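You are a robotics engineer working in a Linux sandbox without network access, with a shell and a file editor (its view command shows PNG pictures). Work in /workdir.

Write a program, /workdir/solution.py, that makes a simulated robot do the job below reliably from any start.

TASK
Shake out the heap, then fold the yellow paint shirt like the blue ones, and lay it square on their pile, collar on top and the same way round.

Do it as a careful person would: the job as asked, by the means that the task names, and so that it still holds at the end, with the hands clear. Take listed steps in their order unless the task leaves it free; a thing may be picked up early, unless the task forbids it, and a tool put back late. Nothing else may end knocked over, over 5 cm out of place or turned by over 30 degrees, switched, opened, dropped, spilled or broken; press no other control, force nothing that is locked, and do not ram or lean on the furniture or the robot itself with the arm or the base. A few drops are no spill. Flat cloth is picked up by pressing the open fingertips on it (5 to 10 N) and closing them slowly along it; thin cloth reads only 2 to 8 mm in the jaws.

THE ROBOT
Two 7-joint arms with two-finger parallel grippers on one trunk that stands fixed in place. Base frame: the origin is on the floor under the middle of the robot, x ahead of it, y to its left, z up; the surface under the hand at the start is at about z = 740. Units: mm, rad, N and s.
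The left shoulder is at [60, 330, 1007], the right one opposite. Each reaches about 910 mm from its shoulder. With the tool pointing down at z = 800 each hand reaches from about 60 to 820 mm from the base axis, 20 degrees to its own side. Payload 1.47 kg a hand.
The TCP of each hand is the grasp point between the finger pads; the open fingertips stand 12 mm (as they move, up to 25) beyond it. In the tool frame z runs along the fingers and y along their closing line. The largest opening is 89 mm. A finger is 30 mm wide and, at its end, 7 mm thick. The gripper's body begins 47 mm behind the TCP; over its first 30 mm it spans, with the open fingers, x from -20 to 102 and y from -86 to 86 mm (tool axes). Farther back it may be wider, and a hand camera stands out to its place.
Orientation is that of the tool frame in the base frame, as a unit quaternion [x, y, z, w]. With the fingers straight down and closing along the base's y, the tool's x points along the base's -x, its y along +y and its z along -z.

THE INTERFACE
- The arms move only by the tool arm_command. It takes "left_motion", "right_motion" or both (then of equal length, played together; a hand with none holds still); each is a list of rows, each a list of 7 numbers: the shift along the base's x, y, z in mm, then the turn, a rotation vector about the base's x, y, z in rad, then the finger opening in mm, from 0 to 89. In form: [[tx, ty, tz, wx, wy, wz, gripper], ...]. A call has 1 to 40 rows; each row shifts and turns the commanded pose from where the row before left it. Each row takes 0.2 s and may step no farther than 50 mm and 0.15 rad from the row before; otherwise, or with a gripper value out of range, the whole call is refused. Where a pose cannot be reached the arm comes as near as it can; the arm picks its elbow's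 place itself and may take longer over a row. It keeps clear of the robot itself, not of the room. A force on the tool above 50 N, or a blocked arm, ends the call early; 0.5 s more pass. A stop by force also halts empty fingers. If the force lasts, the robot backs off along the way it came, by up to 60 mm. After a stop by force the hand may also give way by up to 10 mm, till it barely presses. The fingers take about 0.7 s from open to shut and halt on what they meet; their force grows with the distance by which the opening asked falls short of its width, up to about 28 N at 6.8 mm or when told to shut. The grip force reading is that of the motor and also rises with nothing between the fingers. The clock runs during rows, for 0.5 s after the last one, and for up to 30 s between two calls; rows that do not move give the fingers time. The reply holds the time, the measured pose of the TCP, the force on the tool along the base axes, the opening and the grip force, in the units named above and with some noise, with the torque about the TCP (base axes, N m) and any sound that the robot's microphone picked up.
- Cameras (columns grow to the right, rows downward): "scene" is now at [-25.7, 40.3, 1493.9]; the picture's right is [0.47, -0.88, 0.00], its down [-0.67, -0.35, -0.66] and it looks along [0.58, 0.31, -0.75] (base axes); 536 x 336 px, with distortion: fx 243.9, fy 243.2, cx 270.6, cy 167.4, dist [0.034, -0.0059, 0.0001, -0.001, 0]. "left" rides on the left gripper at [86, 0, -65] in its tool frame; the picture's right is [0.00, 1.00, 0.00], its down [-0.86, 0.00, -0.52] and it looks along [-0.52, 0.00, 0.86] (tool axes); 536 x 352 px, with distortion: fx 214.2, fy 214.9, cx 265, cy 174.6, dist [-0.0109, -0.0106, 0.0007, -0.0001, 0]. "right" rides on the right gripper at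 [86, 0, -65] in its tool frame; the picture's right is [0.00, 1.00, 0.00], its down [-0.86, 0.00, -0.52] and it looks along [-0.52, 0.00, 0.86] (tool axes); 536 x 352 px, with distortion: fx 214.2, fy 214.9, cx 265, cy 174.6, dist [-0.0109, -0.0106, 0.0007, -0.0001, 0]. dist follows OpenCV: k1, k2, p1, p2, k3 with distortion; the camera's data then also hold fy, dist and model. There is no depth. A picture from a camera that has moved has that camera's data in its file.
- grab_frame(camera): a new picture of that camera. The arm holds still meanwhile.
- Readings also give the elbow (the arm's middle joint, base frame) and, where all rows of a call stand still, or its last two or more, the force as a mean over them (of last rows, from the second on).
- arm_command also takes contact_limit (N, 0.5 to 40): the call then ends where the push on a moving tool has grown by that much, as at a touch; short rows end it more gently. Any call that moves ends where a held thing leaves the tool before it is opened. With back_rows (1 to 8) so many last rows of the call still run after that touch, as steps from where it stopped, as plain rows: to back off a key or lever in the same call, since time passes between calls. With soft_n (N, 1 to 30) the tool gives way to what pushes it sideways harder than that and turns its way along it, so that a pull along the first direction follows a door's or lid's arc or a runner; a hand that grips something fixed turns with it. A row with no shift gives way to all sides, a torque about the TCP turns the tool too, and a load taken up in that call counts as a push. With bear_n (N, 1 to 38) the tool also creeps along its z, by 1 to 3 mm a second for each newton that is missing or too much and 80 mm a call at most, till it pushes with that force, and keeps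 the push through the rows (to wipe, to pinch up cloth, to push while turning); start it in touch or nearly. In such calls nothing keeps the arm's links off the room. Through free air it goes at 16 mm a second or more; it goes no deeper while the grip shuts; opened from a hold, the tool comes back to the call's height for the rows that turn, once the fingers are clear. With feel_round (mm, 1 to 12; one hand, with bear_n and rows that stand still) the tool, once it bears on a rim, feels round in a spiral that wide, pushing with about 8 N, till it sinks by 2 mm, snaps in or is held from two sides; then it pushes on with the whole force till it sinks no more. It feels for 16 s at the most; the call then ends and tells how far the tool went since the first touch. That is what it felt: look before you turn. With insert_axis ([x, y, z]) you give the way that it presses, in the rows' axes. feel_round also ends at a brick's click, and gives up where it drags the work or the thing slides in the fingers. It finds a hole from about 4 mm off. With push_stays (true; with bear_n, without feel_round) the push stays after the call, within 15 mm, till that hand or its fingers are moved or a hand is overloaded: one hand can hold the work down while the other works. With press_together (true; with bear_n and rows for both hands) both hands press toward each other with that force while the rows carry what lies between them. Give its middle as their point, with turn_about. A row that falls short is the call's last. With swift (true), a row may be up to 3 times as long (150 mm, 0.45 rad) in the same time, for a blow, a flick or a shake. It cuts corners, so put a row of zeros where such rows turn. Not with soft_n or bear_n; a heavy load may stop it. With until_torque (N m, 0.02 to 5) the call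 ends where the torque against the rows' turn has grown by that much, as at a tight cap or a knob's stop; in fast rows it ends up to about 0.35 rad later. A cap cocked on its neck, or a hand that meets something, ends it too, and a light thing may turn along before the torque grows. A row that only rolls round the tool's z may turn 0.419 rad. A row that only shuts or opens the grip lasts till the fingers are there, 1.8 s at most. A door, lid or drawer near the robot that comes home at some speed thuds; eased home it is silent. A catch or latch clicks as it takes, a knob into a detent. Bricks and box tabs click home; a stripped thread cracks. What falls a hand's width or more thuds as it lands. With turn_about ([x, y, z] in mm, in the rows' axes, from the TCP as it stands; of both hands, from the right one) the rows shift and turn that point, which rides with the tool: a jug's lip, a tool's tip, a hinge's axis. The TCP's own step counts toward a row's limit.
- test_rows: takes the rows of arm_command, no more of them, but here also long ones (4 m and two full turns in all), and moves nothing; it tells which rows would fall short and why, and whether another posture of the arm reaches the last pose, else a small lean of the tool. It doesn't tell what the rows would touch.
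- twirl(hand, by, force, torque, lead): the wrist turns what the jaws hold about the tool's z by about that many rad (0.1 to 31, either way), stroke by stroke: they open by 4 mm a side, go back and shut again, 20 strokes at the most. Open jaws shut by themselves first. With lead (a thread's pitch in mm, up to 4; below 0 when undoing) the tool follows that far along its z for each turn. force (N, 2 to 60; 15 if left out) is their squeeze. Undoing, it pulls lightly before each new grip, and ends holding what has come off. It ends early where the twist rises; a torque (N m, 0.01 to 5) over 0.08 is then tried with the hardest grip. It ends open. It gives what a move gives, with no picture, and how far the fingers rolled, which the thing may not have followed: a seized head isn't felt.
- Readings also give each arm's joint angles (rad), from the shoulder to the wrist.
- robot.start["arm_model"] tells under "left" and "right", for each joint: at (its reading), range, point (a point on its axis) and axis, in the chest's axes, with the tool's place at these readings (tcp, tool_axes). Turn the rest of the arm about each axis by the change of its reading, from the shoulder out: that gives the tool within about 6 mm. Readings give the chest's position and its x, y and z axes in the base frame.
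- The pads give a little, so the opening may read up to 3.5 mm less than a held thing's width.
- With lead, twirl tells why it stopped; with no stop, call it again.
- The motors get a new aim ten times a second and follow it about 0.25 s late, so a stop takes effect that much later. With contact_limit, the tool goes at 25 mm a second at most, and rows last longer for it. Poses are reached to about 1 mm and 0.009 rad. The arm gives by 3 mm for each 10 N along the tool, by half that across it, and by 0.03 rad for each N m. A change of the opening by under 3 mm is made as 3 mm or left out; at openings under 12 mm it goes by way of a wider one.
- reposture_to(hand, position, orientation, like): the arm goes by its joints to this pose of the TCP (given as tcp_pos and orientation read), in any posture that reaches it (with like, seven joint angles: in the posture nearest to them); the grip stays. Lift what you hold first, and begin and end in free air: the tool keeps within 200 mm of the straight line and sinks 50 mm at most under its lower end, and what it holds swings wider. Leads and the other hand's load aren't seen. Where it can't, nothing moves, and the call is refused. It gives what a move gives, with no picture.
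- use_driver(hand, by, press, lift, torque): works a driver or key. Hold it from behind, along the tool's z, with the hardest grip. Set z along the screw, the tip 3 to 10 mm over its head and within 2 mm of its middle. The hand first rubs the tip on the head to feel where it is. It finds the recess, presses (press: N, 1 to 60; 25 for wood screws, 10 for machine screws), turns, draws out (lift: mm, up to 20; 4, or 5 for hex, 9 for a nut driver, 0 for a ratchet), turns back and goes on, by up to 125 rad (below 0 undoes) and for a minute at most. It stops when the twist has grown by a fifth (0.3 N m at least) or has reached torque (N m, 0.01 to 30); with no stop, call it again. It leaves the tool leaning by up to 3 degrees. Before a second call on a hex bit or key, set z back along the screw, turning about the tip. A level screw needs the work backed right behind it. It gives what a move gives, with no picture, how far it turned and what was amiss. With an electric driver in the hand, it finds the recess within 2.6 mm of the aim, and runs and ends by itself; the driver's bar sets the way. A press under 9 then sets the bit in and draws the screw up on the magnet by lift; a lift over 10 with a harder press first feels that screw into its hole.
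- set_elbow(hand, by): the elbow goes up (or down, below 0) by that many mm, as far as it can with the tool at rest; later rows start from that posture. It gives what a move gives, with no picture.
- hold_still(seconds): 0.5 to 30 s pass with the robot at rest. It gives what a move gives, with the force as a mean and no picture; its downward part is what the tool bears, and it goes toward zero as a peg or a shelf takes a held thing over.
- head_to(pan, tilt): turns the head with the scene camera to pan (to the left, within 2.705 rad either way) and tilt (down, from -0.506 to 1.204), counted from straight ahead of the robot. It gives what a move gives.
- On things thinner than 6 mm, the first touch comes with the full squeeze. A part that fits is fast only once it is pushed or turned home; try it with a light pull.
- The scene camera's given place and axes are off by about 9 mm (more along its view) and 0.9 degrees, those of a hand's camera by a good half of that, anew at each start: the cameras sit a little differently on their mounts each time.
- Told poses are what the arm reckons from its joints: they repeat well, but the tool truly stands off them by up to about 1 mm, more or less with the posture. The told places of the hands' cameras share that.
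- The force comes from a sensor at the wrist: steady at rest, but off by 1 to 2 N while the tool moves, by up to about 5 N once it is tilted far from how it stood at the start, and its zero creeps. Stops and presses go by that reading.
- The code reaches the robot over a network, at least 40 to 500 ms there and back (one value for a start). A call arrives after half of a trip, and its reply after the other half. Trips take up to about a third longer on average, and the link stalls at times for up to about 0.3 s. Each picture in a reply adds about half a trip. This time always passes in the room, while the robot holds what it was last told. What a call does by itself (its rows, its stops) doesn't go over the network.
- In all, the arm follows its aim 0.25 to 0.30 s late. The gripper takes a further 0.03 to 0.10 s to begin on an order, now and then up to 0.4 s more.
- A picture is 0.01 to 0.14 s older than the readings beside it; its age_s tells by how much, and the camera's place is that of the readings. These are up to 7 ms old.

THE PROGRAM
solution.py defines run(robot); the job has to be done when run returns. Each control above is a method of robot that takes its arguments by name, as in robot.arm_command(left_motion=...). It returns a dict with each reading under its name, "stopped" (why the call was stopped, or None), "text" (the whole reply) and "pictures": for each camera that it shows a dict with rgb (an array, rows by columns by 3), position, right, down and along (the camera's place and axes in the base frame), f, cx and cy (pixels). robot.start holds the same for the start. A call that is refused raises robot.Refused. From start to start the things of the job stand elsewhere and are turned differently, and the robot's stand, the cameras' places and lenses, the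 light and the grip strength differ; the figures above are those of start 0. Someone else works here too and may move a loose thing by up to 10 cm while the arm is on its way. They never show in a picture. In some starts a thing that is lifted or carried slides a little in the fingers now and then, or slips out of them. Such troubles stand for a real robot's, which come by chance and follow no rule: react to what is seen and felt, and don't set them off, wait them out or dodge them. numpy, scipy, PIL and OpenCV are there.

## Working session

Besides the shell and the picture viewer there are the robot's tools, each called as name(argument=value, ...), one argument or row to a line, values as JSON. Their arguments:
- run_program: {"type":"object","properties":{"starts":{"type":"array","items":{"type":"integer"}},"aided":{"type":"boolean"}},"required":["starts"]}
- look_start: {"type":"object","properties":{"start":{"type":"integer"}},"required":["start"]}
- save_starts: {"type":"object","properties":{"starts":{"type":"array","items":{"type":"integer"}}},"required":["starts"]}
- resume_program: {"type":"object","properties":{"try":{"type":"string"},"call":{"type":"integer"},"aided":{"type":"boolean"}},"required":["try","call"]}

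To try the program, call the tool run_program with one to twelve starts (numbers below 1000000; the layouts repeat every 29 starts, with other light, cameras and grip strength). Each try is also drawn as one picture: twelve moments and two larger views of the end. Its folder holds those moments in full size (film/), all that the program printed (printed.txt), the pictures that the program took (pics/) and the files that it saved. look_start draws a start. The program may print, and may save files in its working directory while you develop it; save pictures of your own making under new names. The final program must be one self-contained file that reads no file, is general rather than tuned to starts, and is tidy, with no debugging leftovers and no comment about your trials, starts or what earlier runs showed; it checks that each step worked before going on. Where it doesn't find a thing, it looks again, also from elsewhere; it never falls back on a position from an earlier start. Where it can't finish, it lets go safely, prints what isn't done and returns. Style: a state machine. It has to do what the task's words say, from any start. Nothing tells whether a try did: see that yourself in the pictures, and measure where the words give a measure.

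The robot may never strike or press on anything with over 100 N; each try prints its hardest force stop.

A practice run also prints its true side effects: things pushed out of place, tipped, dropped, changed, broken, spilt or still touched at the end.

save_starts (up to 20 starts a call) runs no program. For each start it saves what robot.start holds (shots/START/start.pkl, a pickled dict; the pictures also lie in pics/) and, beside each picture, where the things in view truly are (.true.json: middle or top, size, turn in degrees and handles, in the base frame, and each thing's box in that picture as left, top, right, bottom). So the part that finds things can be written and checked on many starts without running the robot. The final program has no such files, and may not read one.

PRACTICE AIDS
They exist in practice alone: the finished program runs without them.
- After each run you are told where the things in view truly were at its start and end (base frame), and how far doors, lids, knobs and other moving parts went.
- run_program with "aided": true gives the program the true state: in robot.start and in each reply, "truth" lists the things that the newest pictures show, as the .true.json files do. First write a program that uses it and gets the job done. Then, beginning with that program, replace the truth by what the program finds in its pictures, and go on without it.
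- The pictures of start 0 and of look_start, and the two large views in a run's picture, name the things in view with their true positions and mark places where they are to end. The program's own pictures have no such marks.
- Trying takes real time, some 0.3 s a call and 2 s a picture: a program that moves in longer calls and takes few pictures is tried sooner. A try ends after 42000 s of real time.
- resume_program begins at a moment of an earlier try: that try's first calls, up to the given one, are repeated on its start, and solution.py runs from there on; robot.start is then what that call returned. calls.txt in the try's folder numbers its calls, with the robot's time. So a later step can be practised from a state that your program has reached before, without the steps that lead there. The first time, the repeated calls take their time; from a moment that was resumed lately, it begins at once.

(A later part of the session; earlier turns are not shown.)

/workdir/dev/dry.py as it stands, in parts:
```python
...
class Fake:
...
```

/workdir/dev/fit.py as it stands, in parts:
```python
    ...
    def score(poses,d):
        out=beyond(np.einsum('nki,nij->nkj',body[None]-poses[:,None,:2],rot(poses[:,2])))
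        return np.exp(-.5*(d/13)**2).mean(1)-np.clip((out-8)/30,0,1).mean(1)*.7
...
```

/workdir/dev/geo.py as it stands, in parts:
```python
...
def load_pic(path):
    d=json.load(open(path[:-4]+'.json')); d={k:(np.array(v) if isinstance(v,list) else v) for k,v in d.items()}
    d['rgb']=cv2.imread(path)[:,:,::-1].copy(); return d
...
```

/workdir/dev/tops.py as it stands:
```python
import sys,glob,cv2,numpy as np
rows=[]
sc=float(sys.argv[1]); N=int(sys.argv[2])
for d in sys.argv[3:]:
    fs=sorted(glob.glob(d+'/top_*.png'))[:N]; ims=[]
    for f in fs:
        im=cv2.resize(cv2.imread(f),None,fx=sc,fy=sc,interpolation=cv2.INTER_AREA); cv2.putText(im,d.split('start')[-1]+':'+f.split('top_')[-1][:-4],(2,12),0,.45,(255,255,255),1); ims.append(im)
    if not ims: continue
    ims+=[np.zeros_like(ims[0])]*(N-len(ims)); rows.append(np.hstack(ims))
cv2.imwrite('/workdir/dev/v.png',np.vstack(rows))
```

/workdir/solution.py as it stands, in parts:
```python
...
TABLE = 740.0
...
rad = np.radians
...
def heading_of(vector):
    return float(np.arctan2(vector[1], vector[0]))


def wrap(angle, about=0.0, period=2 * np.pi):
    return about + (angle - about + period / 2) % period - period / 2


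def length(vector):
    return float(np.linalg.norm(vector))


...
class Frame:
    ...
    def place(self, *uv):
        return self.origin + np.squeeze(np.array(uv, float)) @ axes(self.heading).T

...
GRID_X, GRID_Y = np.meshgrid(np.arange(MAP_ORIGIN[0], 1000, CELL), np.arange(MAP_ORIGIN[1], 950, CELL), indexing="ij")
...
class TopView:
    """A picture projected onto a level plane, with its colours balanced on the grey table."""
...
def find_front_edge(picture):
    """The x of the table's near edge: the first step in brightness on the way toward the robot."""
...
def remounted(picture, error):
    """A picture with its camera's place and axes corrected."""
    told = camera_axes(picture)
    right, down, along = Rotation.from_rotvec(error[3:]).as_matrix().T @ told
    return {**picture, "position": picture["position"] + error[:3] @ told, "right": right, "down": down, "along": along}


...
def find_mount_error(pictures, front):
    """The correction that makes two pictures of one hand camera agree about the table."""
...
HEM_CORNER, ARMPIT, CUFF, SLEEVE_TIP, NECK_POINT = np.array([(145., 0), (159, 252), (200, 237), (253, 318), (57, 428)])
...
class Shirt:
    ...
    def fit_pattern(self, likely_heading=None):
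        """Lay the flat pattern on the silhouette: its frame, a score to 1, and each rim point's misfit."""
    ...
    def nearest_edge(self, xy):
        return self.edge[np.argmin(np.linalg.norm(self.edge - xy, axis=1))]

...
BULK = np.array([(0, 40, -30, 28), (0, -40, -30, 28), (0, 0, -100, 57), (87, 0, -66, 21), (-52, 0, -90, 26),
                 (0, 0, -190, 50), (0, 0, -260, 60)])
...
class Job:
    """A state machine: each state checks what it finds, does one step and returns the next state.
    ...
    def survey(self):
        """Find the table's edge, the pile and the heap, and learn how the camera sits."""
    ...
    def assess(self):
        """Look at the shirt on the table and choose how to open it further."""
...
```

```bash
cd /workdir && python3 dev/tops.py 0.37 10 runs/009_start{34,38,43,45,51,52,53,55}
```

```text
(no output)
```

View /workdir/dev/v.png

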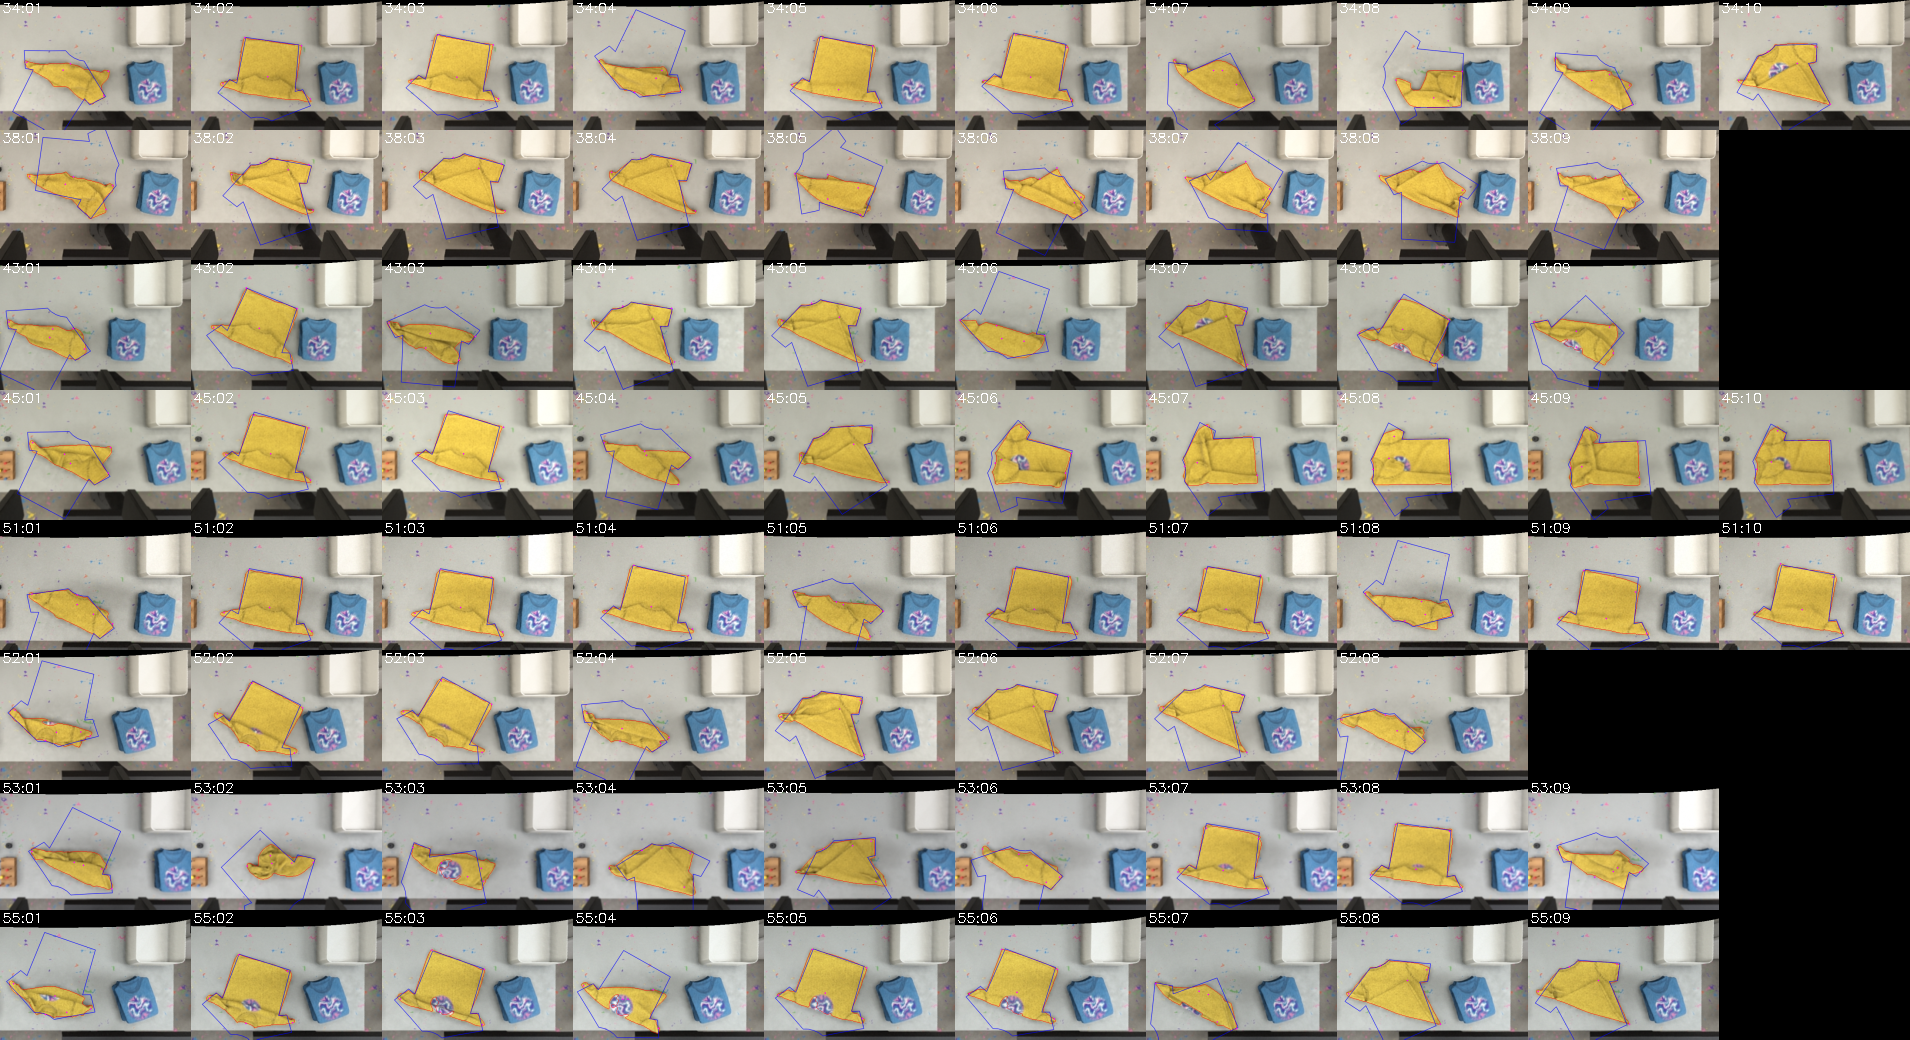

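```bash
cd /workdir/dev && cat > rej.py <<'EOF'
from dry import *
from solution import *
import cv2
def pics_of(run,st): return [load_pic(f) for f in sorted(glob.glob(f'/workdir/runs/{run}_start{st}/pics/*left.png'))]
def job(run,st,k):
    P=pics_of(run,st); F=Fake(st%29,P[1:2]); F.start=dict(F.start,pictures={'left':P[0]}); J=S.Job(F); J.survey(); F.pics=[P[k+1]]; J.lifts=1; return F,J
if __name__=='__main__':
  for a in sys.argv[1:]:
    run,st,k=a.split(':'); F,J=job(run,int(st),int(k)); log=[]; us=J.usable
    def usable(*g):
        r=us(*g)
        if sys._getframe(1).f_code.co_name=='choose_side':
            if not all(g): log.append('reach '+str([bool(x) for x in g]))
            else:
                l,rr=g[0].pose,g[1].pose; balls=[p.tcp+p.turn.apply(BULK[:,:3]) for p in(l,rr)]; gap=(cdist(*balls)-BULK[:,3]-BULK[:,3:]).min()
                log.append('L%s R%s free %s gap %.0f line %.0f d %.0f'%(l.tip[:2].round().astype(int).tolist(),rr.tip[:2].round().astype(int).tolist(),[int(us(x)) for x in g],gap,np.degrees(wrap(heading_of(l.tip-rr.tip),rad(90))),length(l.tip-rr.tip)))
        return r
    J.usable=usable; nxt=J.assess(); sh=J.shirt; fr,score,_=sh.fit_pattern(); txt=[]
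    for side in(1,-1):
        hem,tip=(fr.place(uv*[side,1]) for uv in(HEM_CORNER,SLEEVE_TIP)); txt.append((round(length(sh.nearest_edge(hem)-hem)),round(length(sh.nearest_edge(tip)-tip))))
    print(a,nxt.__name__,'front %.0f free %.0f sc %.2f h %.0f'%(J.front,J.free_from,score,np.degrees(fr.heading)),txt,log)
EOF
python3 rej.py 009:34:{2,3,10} 009:38:{2,3} 009:43:{2,4,5,7} 009:45:{2,5} 009:51:{2,9} 009:52:{2,5,6} 009:53:{4,5,7} 009:55:{2,3,8} 009:39:2 009:41:{2,3} 009:48:2 009:57:2
```

```text
009:34:2 lay_by_ends front 256 free 125 sc 0.55 h 172 [(3, 44), (2, 22)] ['reach [True, False]', 'L[315, 161] R[598, 217] free [1, 0] gap 60 line 191 d 289']
009:34:3 lay_by_ends front 256 free 127 sc 0.60 h 168 [(1, 33), (5, 28)] ['reach [True, False]', 'L[317, 185] R[601, 206] free [1, 0] gap 50 line 184 d 285']
009:34:10 lay_by_side front 256 free 127 sc 0.51 h 31 [(6, 12), (205, 53)] ['L[592, 276] R[318, 212] free [1, 1] gap 110 line 13 d 281']
009:38:2 lay_by_ends front 348 free 105 sc 0.41 h 19 [(79, 4), (245, 90)] ['L[645, 156] R[417, 156] free [1, 1] gap 62 line 0 d 228']
009:38:3 lay_by_ends front 348 free 105 sc 0.45 h 13 [(71, 6), (229, 55)] ['L[647, 148] R[419, 164] free [1, 1] gap 60 line -4 d 229']
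009:43:2 shake_out front 256 free 233 sc 0.48 h 158 [(2, 48), (4, 38)] ['reach [True, False]', 'L[305, 249] R[586, 243] free [0, 0] gap 53 line 179 d 281']
009:43:4 lay_by_ends front 256 free 232 sc 0.45 h 20 [(39, 7), (229, 87)] ['L[572, 272] R[318, 268] free [0, 0] gap 86 line 1 d 254']
009:43:5 lay_by_ends front 256 free 233 sc 0.47 h 17 [(46, 7), (228, 68)] ['L[573, 286] R[323, 280] free [0, 1] gap 77 line 1 d 250']
009:43:7 lay_by_ends front 256 free 233 sc 0.48 h 18 [(17, 21), (218, 63)] ['L[561, 262] R[307, 260] free [0, 0] gap 84 line 0 d 254']
009:45:2 lay_by_ends front 302 free 105 sc 0.53 h 164 [(14, 49), (2, 36)] ['reach [True, False]', 'L[364, 170] R[641, 175] free [1, 0] gap 31 line 181 d 278']
009:45:5 lay_by_side front 302 free 105 sc 0.46 h 33 [(14, 16), (213, 80)] ['L[634, 221] R[378, 149] free [1, 1] gap 94 line 16 d 266']
009:51:2 lay_by_ends front 194 free 105 sc 0.51 h 170 [(6, 43), (3, 23)] ['reach [True, False]', 'L[240, 151] R[522, 200] free [1, 0] gap 87 line 190 d 286']
009:51:9 lay_by_ends front 194 free 105 sc 0.57 h 171 [(5, 29), (34, 20)] ['reach [True, False]', 'L[243, 157] R[471, 197] free [1, 1] gap 45 line 190 d 231']
009:52:2 lay_by_ends front 250 free 211 sc 0.44 h 153 [(6, 53), (8, 65)] ['reach [True, False]', 'L[294, 235] R[534, 205] free [1, 0] gap 24 line 173 d 242']
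009:52:5 lay_by_ends front 250 free 211 sc 0.44 h 21 [(21, 9), (216, 67)] ['L[580, 277] R[306, 267] free [0, 1] gap 105 line 2 d 274']
009:52:6 lay_by_ends front 250 free 211 sc 0.48 h 15 [(22, 8), (200, 43)] ['L[596, 254] R[326, 254] free [0, 1] gap 96 line 0 d 270']
009:53:4 lay_by_ends front 210 free 105 sc 0.28 h 3 [(136, 96), (217, 4)] []
009:53:5 lay_by_ends front 210 free 105 sc 0.34 h 34 [(70, 14), (242, 89)] ['L[517, 209] R[305, 147] free [1, 1] gap 53 line 16 d 221']
009:53:7 lay_by_ends front 210 free 105 sc 0.57 h 170 [(11, 34), (20, 28)] ['reach [True, False]', 'L[272, 145] R[527, 188] free [1, 0] gap 63 line 190 d 259']
009:55:2 lay_by_ends front 190 free 211 sc 0.56 h 163 [(1, 33), (1, 48)] ['reach [True, False]', 'L[243, 252] R[525, 280] free [1, 0] gap 57 line 186 d 284']
009:55:3 lay_by_ends front 190 free 212 sc 0.61 h 161 [(6, 22), (1, 25)] ['reach [True, False]', 'L[232, 250] R[526, 252] free [1, 0] gap 59 line 180 d 293']
009:55:8 lay_by_ends front 190 free 212 sc 0.46 h 24 [(11, 23), (190, 33)] ['L[531, 303] R[263, 253] free [0, 1] gap 96 line 11 d 273']
009:39:2 lay_by_side front 212 free 118 sc 0.57 h 172 [(3, 45), (3, 28)] ['reach [True, False]', 'L[273, 173] R[554, 223] free [1, 1] gap 61 line 190 d 286']
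009:41:2 lay_by_ends front 216 free 170 sc 0.45 h 25 [(43, 20), (222, 57)] ['L[522, 263] R[286, 209] free [0, 1] gap 65 line 13 d 242']
009:41:3 lay_by_side front 216 free 170 sc 0.46 h 30 [(33, 11), (219, 74)] ['L[539, 282] R[291, 216] free [1, 1] gap 82 line 15 d 257']
009:48:2 lay_by_side front 300 free 105 sc 0.46 h 163 [(2, 66), (4, 66)] ['reach [True, False]', 'L[351, 164] R[597, 148] free [1, 1] gap 34 line 176 d 246']
009:57:2 lay_by_side front 254 free 105 sc 0.55 h 172 [(3, 47), (15, 24)] ['reach [True, False]', 'L[311, 153] R[578, 209] free [1, 1] gap 53 line 192 d 273']
```

```bash
cd /workdir && for s in 45 39 41 48 57; do echo "== $s"; grep '^##' runs/009_start$s/detail.txt | grep -v "## *[a-z_]*$" | cut -c4-150 | tr '\n' '|' | sed 's/  */ /g' | cut -c1-1500; echo; done; python3 - <<'EOF'
import cv2,numpy as np,glob
d='/workdir/runs/009_start45'
tops=[cv2.imread(f'{d}/top_{k:02d}.png')[60:330,30:380] for k in range(5,11)]
sc=sorted(glob.glob(d+'/scene_*.png'))[-5:]
sc=[cv2.resize(cv2.imread(f)[0:270,90:440],(350,270)) for f in sc]+[tops[0]*0]
cv2.imwrite('/workdir/dev/v.png',np.vstack([np.hstack(tops[:3]),np.hstack(sc[:3]),np.hstack(tops[3:]),np.hstack(sc[3:])]))
EOF
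```

```text
== 45
 front 302.0 pile [463. -75.] 10 105 [ 3.672e+00 4.144e+00 2.706e+00 2.000e-03 5.000e-03 -2.000e-03]| shares [0. 0. 0.79 0. ] near [ -0. -0. -0. 211. 42.]|<1> score 0.20 area 54204 print 0 heading -28| span 476.4160892993941| shares [1. 1. 0.33 0. ] near [157. 160. 158. 192. -0.]|<2> score 0.53 area 98936 print 0 heading 164| span 493.92363509231984| shares [0.95 0.96 0.46 0. ] near [158. 161. 158. 198. -0.]|<3> score 0.55 area 100156 print 0 heading 163| shares [0. 0.09 0.67 0. ] near [ -0. -0. 179. 231. -0.]|<4> score 0.23 area 54940 print 0 heading -14| span 478.9919087429911| shares [0.05 0.83 1. 1. ] near [-105. -14. 64. 125. 182.]|<5> score 0.46 area 85092 print 0 heading 33| span 336.0275842479649| shares [0.79 1. 0.96 0.42] near [ 65. 72. 76. 93. 108.]|<6> score 0.41 area 95240 print 2904 heading 79| span 324.41203294364493| shares [0. 0.7 0.62 1. ] near [101. 97. 89. 81. 85.]|<7> score 0.34 area 98480 print 0 heading 95| span 321.9792632336615| shares [1. 1. 0.67 1. ] near [101. 92. 86. 82. 81.]|<8> score 0.50 area 105188 print 1528 heading 94| span 299.3852923852999| shares [0. 0.7 0.88 1. ] near [68. 86. 75. 65. 67.]|<9> score 0.33 area 90036 print 0 heading 96| span 328.0156285127374| shares [1. 1. 0.83 1. ] near [90. 89. 79. 74. 75.]|<10> score 0.46 area 99708 print 1316 heading 93|

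== 39
 front 212.0 pile [389. 17.] 3 121 [-4.446e+00 4.439e+00 -1.769e+00 -1.000e-02 4.000e-03 3.000e-03]| shares [0. 0. 0.54 1. ] near [ -0. -0. -0. 173. 241.]|<1> score 0.26 area 52236 print 0 heading -15| span 486.02699359941414| shares [1. 1. 0.33 0. ] near [156. 161. 159. 253. -0.]|<2> score 0.57 area 102264 print 0 heading 172| span 339.5908856685735| shares [0.26 0.74 1. 0.53] near [79. 85. 89. 83. 85.]|<3> score 0.38 area 95296 print 2672 heading 87| span 330.1889662425259| shares [1. 1. 1. 1.] near [92. 91. 90. 89. 90.]|<4> score 0.57 area 108960 print 0 heading 91|<5> strip 178 x 428 bulge 7 fill 0.99 [[-92.0, 90.0], [-92.0, 93.0], [-89.0, 89.0], [-88.0, 88.0], [-89.0, 87.0]]|<6> parcel 184 x 215 bulge 2 fill 0.96 [393. 208.] 92 pile [386. 18.] 3|<7> stacked 193 x 232 bulge 8 fill 0.94 edges [-17. -4. 2. 3.] askew 3 blue 0 ink 6032 True|

== 41
 front 216.0 pile [370. 46.] 16 171 [ 1.433e+00 5.513e+00 -1.460e-01 -7.000e-03 1.100e-02 3.000e-03]| shares [0. 0. 0.92 0.53] near [ -0. -0. 106. 212. 169.]|<1> score 0.31 area 57804 print 1156 heading 168| span 474.1177935224438| shares [0. 0.52 1. 1. ] near [-143. -33. 70. 164. 211.]|<2> score 0.45 area 85516 print 0 heading 25| span 510.8419599906901| shares [0. 0.61 1. 1. ] near [-133. -27. 75. 164. 186.]|<3> score 0.46 area 87304 print 0 heading 30| span 346.4966475475124| shares [0.89 1. 1. 1. ] near [ 57. 68. 71. 85. 100.]|<4> score 0.48 area 97436 print 2328 heading 80| span 338.9569863105846| shares [1. 1. 0.96 1. ] near [99. 98. 93. 94. 96.]|<5> score 0.50 area 106364 print 0 heading 89|<6> strip 182 x 409 bulge 20 fill 1.00 [[-92.0, 91.0], [-92.0, 90.0], [-90.0, 92.0], [-94.0, 94.0], [-98.0, 89.0]]|<7> parcel 184 x 219 bulge 5 fill 0.95 [378. 238.] 89 pile [368. 45.] 16|<8> stacked 187 x 235 bulge 3 fill 0.94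 edges [ 2. -10. 12. -1.] askew 5 blue 0 ink 5960 True|

== 48
 front 300.0 pile [464. -35.] -8 105 [-0.799 0.394 -0.853 0.001 -0.01 -0.005]| shares [0.26 0. 0. 0. ] near [152. 149. 164. 152. 128.]|<1> score 0.20 area 47340 print 736 heading 69| span 440.0265735864113| shares [1. 1. 0.12 0. ] near [164. 160. 154. 119. -0.]|<2> score 0.46 area 98004 print 272 heading 163| span 320.421807706866| shares [1. 1. 0.88 0.05] near [95. 90. 82. 70. 71.]|<3> score 0.42 area 95428 print 1432 heading 92| span 321.3017728459486| shares [1. 1. 1. 1.] near [96. 94. 88. 87. 87.]|<4> score 0.55 area 107800 print 0 heading 90|<5> strip 178 x 416 bulge 17 fill 0.99 [[-85.0, 92.0], [-90.0, 87.0], [-91.0, 89.0], [-90.0, 91.0], [-90.0, 95.0]]|<6> parcel 179 x 219 bulge 2 fill 0.94 [423. 203.] 85 pile [463. -35.] -7|<7> stacked 187 x 229 bulge 3 fill 0.93 edges [ 2. -5. 6. -3.] askew 3 blue 0 ink 6368 True|

== 57
 front 254.0 pile [390. -82.] 0 105 [ 2.940e-01 2.389e+00 1.786e+00 -1.000e-03 2.000e-03 1.000e-03]| shares [0. 0. 0.71 0.74] near [ -0. -0. -0. 167. 228.]|<1> score 0.25 area 60776 print 0 heading -17| span 479.333280862835| shares [1. 1. 0.29 0. ] near [153. 160. 158. 255. -0.]|<2> score 0.55 area 100228 print 0 heading 172| span 340.28728753484324| shares [1. 1. 1. 0.] near [102. 98. 90. 80. 11.]|<3> score 0.44 area 93912 print 2692 heading 91| span 324.1140073064701| shares [1. 1. 1. 1.] near [87. 85. 83. 83. 83.]|<4> score 0.56 area 105336 print 0 heading 90|<5> strip 178 x 424 bulge 4 fill 0.99 [[-91.0, 88.0], [-91.0, 93.0], [-90.0, 91.0], [-90.0, 90.0], [-90.0, 87.0]]|<6> parcel 186 x 216 bulge 3 fill 0.94 [391. 205.] 88 pile [387. -80.] 0|<7> stacked 183 x 225 bulge 4 fill 0.96 edges [ 0. -11. 2. -10.] askew 3 blue 0 ink 6528 True|
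```

View /workdir/dev/v.png

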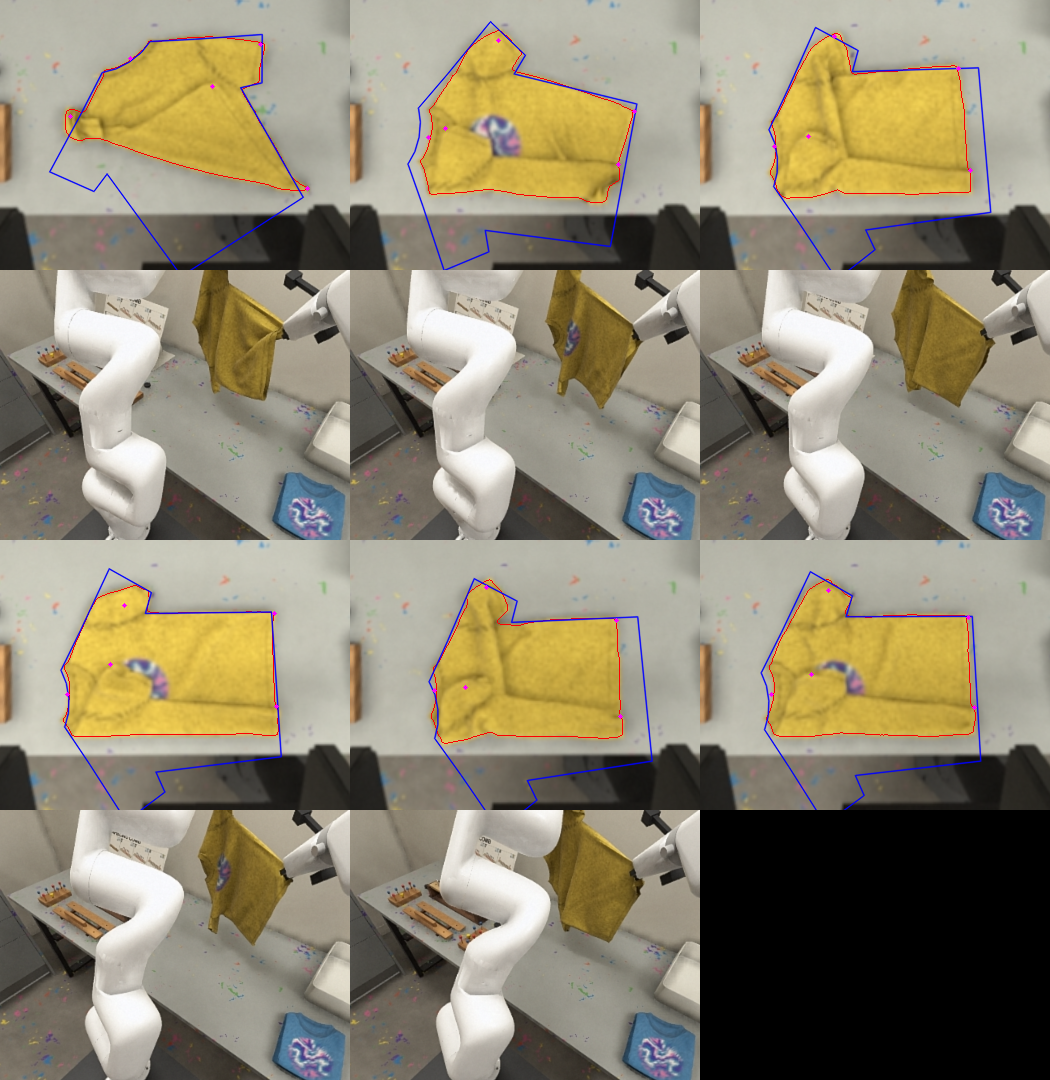

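```bash
cd /workdir/dev && awk '/def lay_by_side/,/def fold_far_side/' exp4.py | cut -c1-200; awk '/def lay_by_side/,/def fold_far_side/' exp5.py | cut -c1-200;  grep -h "^V" ../runs/007_start*/detail.txt | cut -c1-120; grep -B1 -A8 "lay_by_side" ../runs/009_start39/detail.txt | grep "open" | sed 's/.*open/open/' | tr '\n' ' '
```

```text
    def lay_by_side(self):
        """Hang the shirt by one side, lay it down toward the robot and fold the held side in."""
        self.lifts += 1
        self.arms.pinch(*self.grasps)
        held, (_, span) = dict(self.arms.pose), self.line_of_hands()
        goal = Frame([max(self.front + 135, 385), self.beside_pile + 55], rad(88))
        grip = {RIGHT: HEM_GRIP, LEFT: SLEEVE_GRIP}

        def pair(right, left, span, twist=0.0):
            """Each hand by its u and its height, a span apart."""
            across, up = np.subtract(left, right)
            along = np.sqrt(max(span ** 2 - across ** 2 - up ** 2, 100 ** 2))
            turn = goal.heading - np.arctan2(across, along) - self.frame.heading if right[0] > -50 else goal.heading - self.frame.heading
            return [held[LEFT].to(goal.place(left[0], HEM_GRIP[1] + along), left[1], held[LEFT].spin + turn + twist),
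                    held[RIGHT].to(goal.place(right[0], HEM_GRIP[1]), right[1], held[RIGHT].spin + turn)]

        far = min(self.far_limit(goal.origin[1] + 18) - goal.origin[0], 235)
        rise = 310 * np.sin(rad(V["tilt"]))
        twist = rad(V["twist"])
        span = max(span - 10, 285)
        span = self.hold_up(lambda d: pair((far - 20, 520 - rise), (far + 60, 520), d, twist), span, max(30, 350 - span))
        high = pair((far, 515 - rise), (far + 115, 515), span, twist)
        stations = self.shaking(*high, times=V["jiggle"]) + [(*high, 100)]
        stations.append((*pair((far, 470 - rise), (far + 105, 470), span, twist), 50))
        for right, left, share in (((far - 25, 275), (far - 40, 275 + rise * 0.75), 1), ((45, 205), (0, 268), 0.7), ((-55, 118), (-112, 187), 0.3),
                            ((-113, 42), (-184, 102), 0)):
            stations.append((*pair(right, left, span, twist * share), 55))
        stations += self.flap(lambda right, left: pair(right, left, span - 8), -1, {hand: grip[hand][0] for hand in HANDS}, FOLD_LINE)[1:]
        self.arms.move(*stations)
        return self.assess

    # -- folding

    @staticmethod
    def flap(pair, side, reach, line):
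        """Stations that carry a side over a fold line; reach is how far out each hand holds it."""
        stations = []
        for share in (0.2, 0.4, 0.6, 0.8, 1):
            angle = share * np.pi
            at = [(side * (line + (reach[h] - line) * np.cos(angle) + 10 * share),
                   8 + 0.85 * (reach[h] - line) * np.sin(angle) + (10 if h == RIGHT else 15) * share) for h in (RIGHT, LEFT)]
            stations.append((*pair(*at), 42))
        return stations

    def fold_far_side(self):
    def lay_by_side(self):
        """Hang the shirt by one side, lay it down toward the robot and fold the held side in."""
        self.lifts += 1
        self.arms.pinch(*self.grasps)
        held, (_, span) = dict(self.arms.pose), self.line_of_hands()
        goal = Frame([max(self.front + 135, 385), self.beside_pile + 55], rad(88))
        grip = {RIGHT: HEM_GRIP, LEFT: SLEEVE_GRIP}

        def pair(right, left, span, twist=0.0):
            """Each hand by its u and its height, a span apart."""
            across, up = np.subtract(left, right)
            along = np.sqrt(max(span ** 2 - across ** 2 - up ** 2, 100 ** 2))
            turn = goal.heading - np.arctan2(across, along) - self.frame.heading if right[0] > -50 else goal.heading - self.frame.heading
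            return [held[LEFT].to(goal.place(left[0], HEM_GRIP[1] + along), left[1], held[LEFT].spin + turn + twist),
                    held[RIGHT].to(goal.place(right[0], HEM_GRIP[1]), right[1], held[RIGHT].spin + turn)]

        far = min(self.far_limit(goal.origin[1] + 18) - goal.origin[0], 235)
        rise, twist = 90, 0
        span = max(span - 10, 285)
        span = self.hold_up(lambda d: pair((far - 20, 520 - rise), (far + 60, 520), d, twist), span, max(30, 350 - span))
        high = pair((far, 515 - rise), (far + 115, 515), span, twist)
        stations = self.shaking(*high, times=1) + [(*high, 100)]
        stations.append((*pair((far, 470 - rise), (far + 105, 470), span, twist), 50))
        for right, left, share in (((far - 25, 275), (far - 40, 275 + rise * 0.75), 1), ((45, 205), (0, 268), 0.7), ((-55, 118), (-112, 187), 0.3),
                            ((-113, 42), (-184, 102), 0)):
            stations.append((*pair(right, left, span, twist * share), 55))
        stations += self.flap(lambda right, left: pair(right, left, span - 8), -1, {hand: grip[hand][0] for hand in HANDS}, {LEFT: 117, RIGHT: 81})[1:]
        self.arms.move(*stations)
        return self.assess

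    # -- folding

    @staticmethod
    def flap(pair, side, reach, line):
        """Stations that carry a side over a fold line; reach is how far out each hand holds it."""
        stations = []
        for share in (0.2, 0.4, 0.6, 0.8, 1):
            angle = share * np.pi
            at = [(side * (line[h] + (reach[h] - line[h]) * np.cos(angle) + 10 * share),
                   8 + 0.85 * (reach[h] - line[h]) * np.sin(angle) + (10 if h == RIGHT else 15) * share) for h in (RIGHT, LEFT)]
            stations.append((*pair(*at), 42))
        return stations

    def fold_far_side(self):
V {'tilt': 20, 'twist': 0, 'jiggle': 1, 'depth': 45, 'gape': 70, 'cant': 3}
V {'tilt': 10, 'twist': 0, 'jiggle': 1, 'depth': 35, 'gape': 60, 'cant': 0}
V {'tilt': 20, 'twist': 0, 'jiggle': 1, 'depth': 35, 'gape': 60, 'cant': 0}
V {'tilt': 10, 'twist': 40, 'jiggle': 1, 'depth': 55, 'gape': 85, 'cant': 5}
V {'tilt': 20, 'twist': 0, 'jiggle': 1, 'depth': 45, 'gape': 70, 'cant': 3}
V {'tilt': 10, 'twist': -40, 'jiggle': 1, 'depth': 35, 'gape': 60, 'cant': 0}
V {'tilt': 30, 'twist': 0, 'jiggle': 1, 'depth': 55, 'gape': 85, 'cant': 5}
V {'tilt': 20, 'twist': 40, 'jiggle': 1, 'depth': 55, 'gape': 85, 'cant': 5}
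V {'tilt': 20, 'twist': -40, 'jiggle': 1, 'depth': 45, 'gape': 70, 'cant': 3}
V {'tilt': 0, 'twist': 0, 'jiggle': 1, 'depth': 35, 'gape': 60, 'cant': 0}
V {'tilt': 10, 'twist': 0, 'jiggle': 1, 'depth': 55, 'gape': 85, 'cant': 5}
V {'tilt': 20, 'twist': 0, 'jiggle': 2, 'depth': 45, 'gape': 70, 'cant': 3}
open 0.7 top 766.0 open 0.68 top 765.0 open 0.77 top 857.0 open 0.64 top 785.0 open 0.64 top 785.0 open 0.64 top 785.0 open 0.62 top 789.0 open 0.86 top 864.0 open 0.72 top 785.0 open 0.72 top 775.0 
```

```bash
cd /workdir && python3 - <<'EOF'
import cv2,numpy as np,glob,re
ims=[]
for d in sorted(glob.glob('runs/00[789]_start*')):
    t=open(d+'/detail.txt').read(); last=None
    for m in re.finditer(r'^## +(<(\d+)> score.*|[a-z_]+)$',t,re.M):
        if m.group(2):
            if last=='lay_by_side':
                im=cv2.imread(f'{d}/top_{int(m.group(2)):02d}.png'); hsv=cv2.cvtColor(im,cv2.COLOR_BGR2HSV); mk=cv2.morphologyEx(((hsv[...,0]>20)&(hsv[...,0]<35)&(hsv[...,1]>120)).astype(np.uint8),cv2.MORPH_OPEN,np.ones((7,7)))
                ys,xs=np.nonzero(mk); c=(float(np.median(xs)),float(np.median(ys))-15)
                im=cv2.resize(cv2.getRectSubPix(im,(270,230),c),(176,150),interpolation=cv2.INTER_AREA); cv2.putText(im,d[7]+':'+d.split('start')[-1]+':'+m.group(2),(2,12),0,.42,(0,0,0),1); ims.append(im)
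            last=None
        elif m.group(1)!='assess': last=m.group(1)
n=11; print(len(ims)); ims+=[ims[0]*0]*(-len(ims)%n); cv2.imwrite('dev/v.png',np.vstack([np.hstack(ims[i:i+n]) for i in range(0,len(ims),n)]))
EOF
```

```text
57
```

View /workdir/dev/v.png

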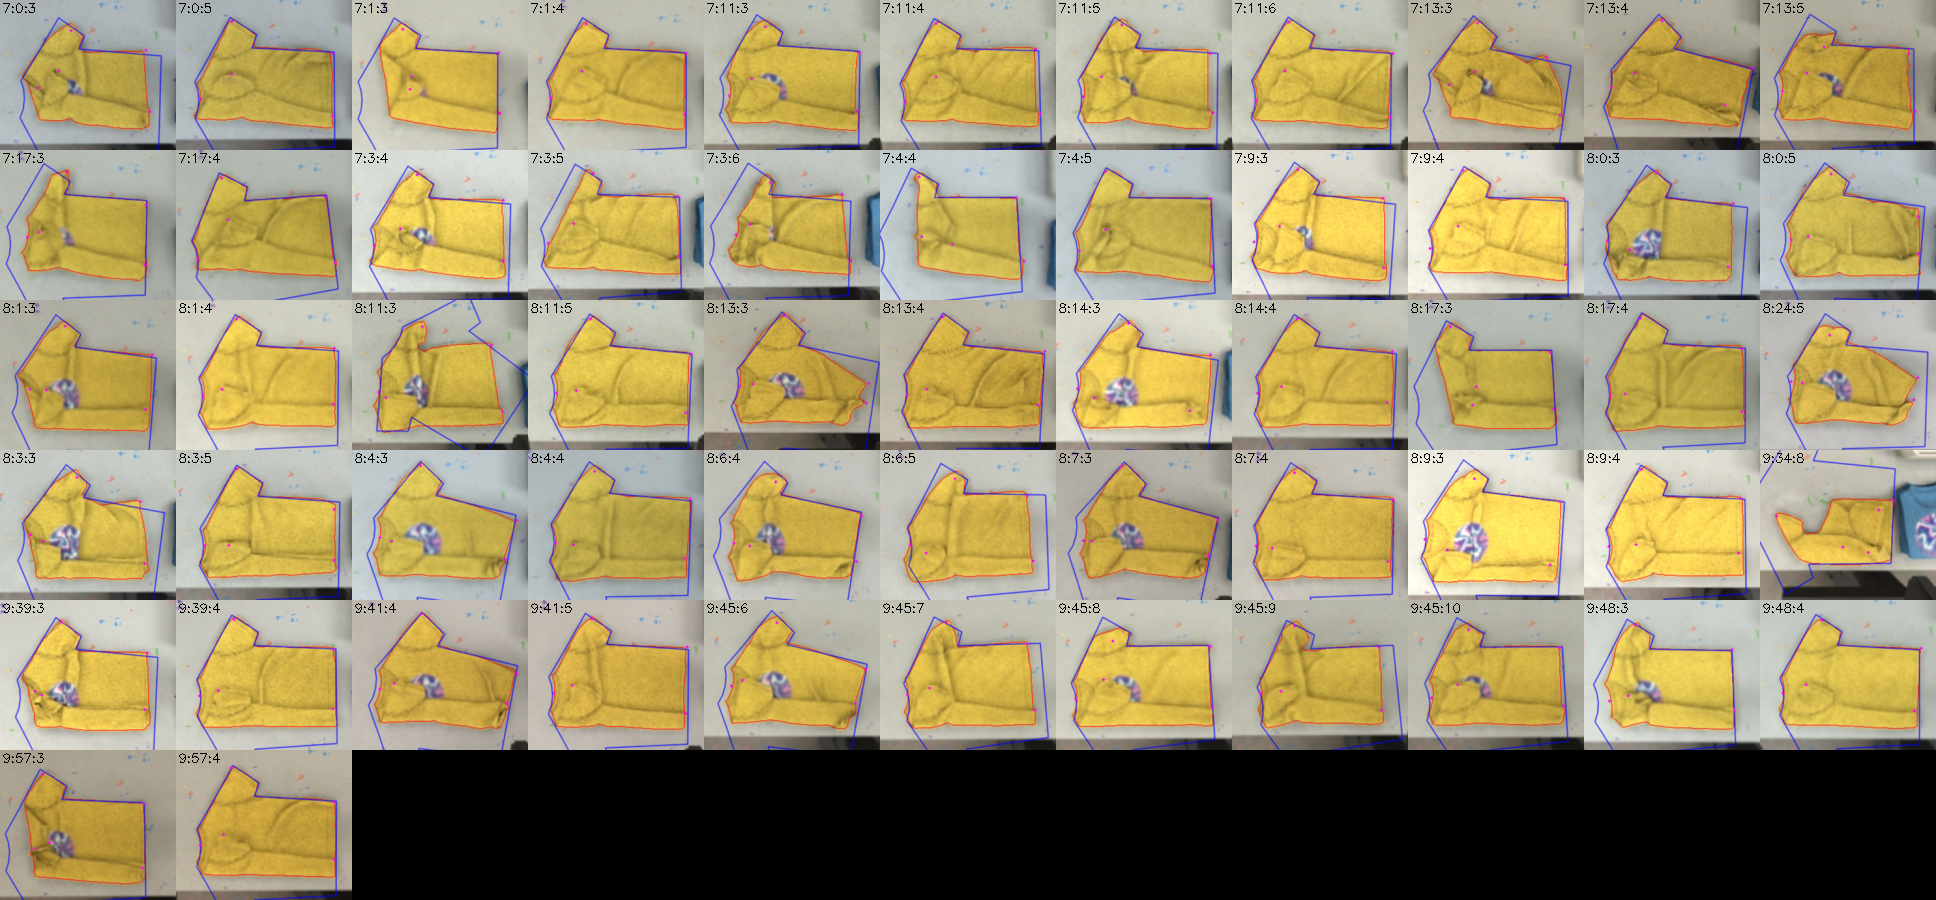

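```bash
cd /workdir/dev && cat > /tmp/v.py <<'EOF'
import sys,glob,re,pickle; sys.path[:0]=['/workdir/dev','/workdir']
import numpy as np, cv2
from geo import *
from solution import *
B={0:3,4:-5,5:-5,6:-105,7:27,10:-5,12:40,13:-5,14:12,17:6,18:9,19:-39,21:-30,22:-55,24:-69,25:-55,26:10,27:32,28:-105}
can=np.full((900,1400,3),255,np.uint8); k=0
for d in sorted(glob.glob('/workdir/runs/00[89]_start*')):
    st=int(d.split('start')[-1])%29
    if st not in B: continue
    P=[load_pic(f) for f in sorted(glob.glob(d+'/pics/*left.png'))[:2]]; front=find_front_edge(P[1]); p=remounted(P[1],find_mount_error(P,front))
    v=TopView(p,TABLE); band=(GRID_X[:,0]>front+400)&(GRID_X[:,0]<front+560)
    prof=np.median(np.log(v.light[band]),0); y=GRID_Y[0]-(B[st]+115)
    x0,y0=(k%5)*280,(k//5)*220; k+=1; m=np.abs(y)<130
    cv2.polylines(can,[np.c_[x0+140+y[m],y0+110-prof[m]*200].astype(np.int32)],False,(0,0,0)); cv2.line(can,(x0+140,y0),(x0+140,y0+200),(0,0,255)); cv2.putText(can,d.split('/')[-1],(x0,y0+15),0,.5,(0,0,0))
cv2.imwrite('/workdir/dev/v.png',can)
EOF
python3 /tmp/v.py
```

```text
(no output)
```

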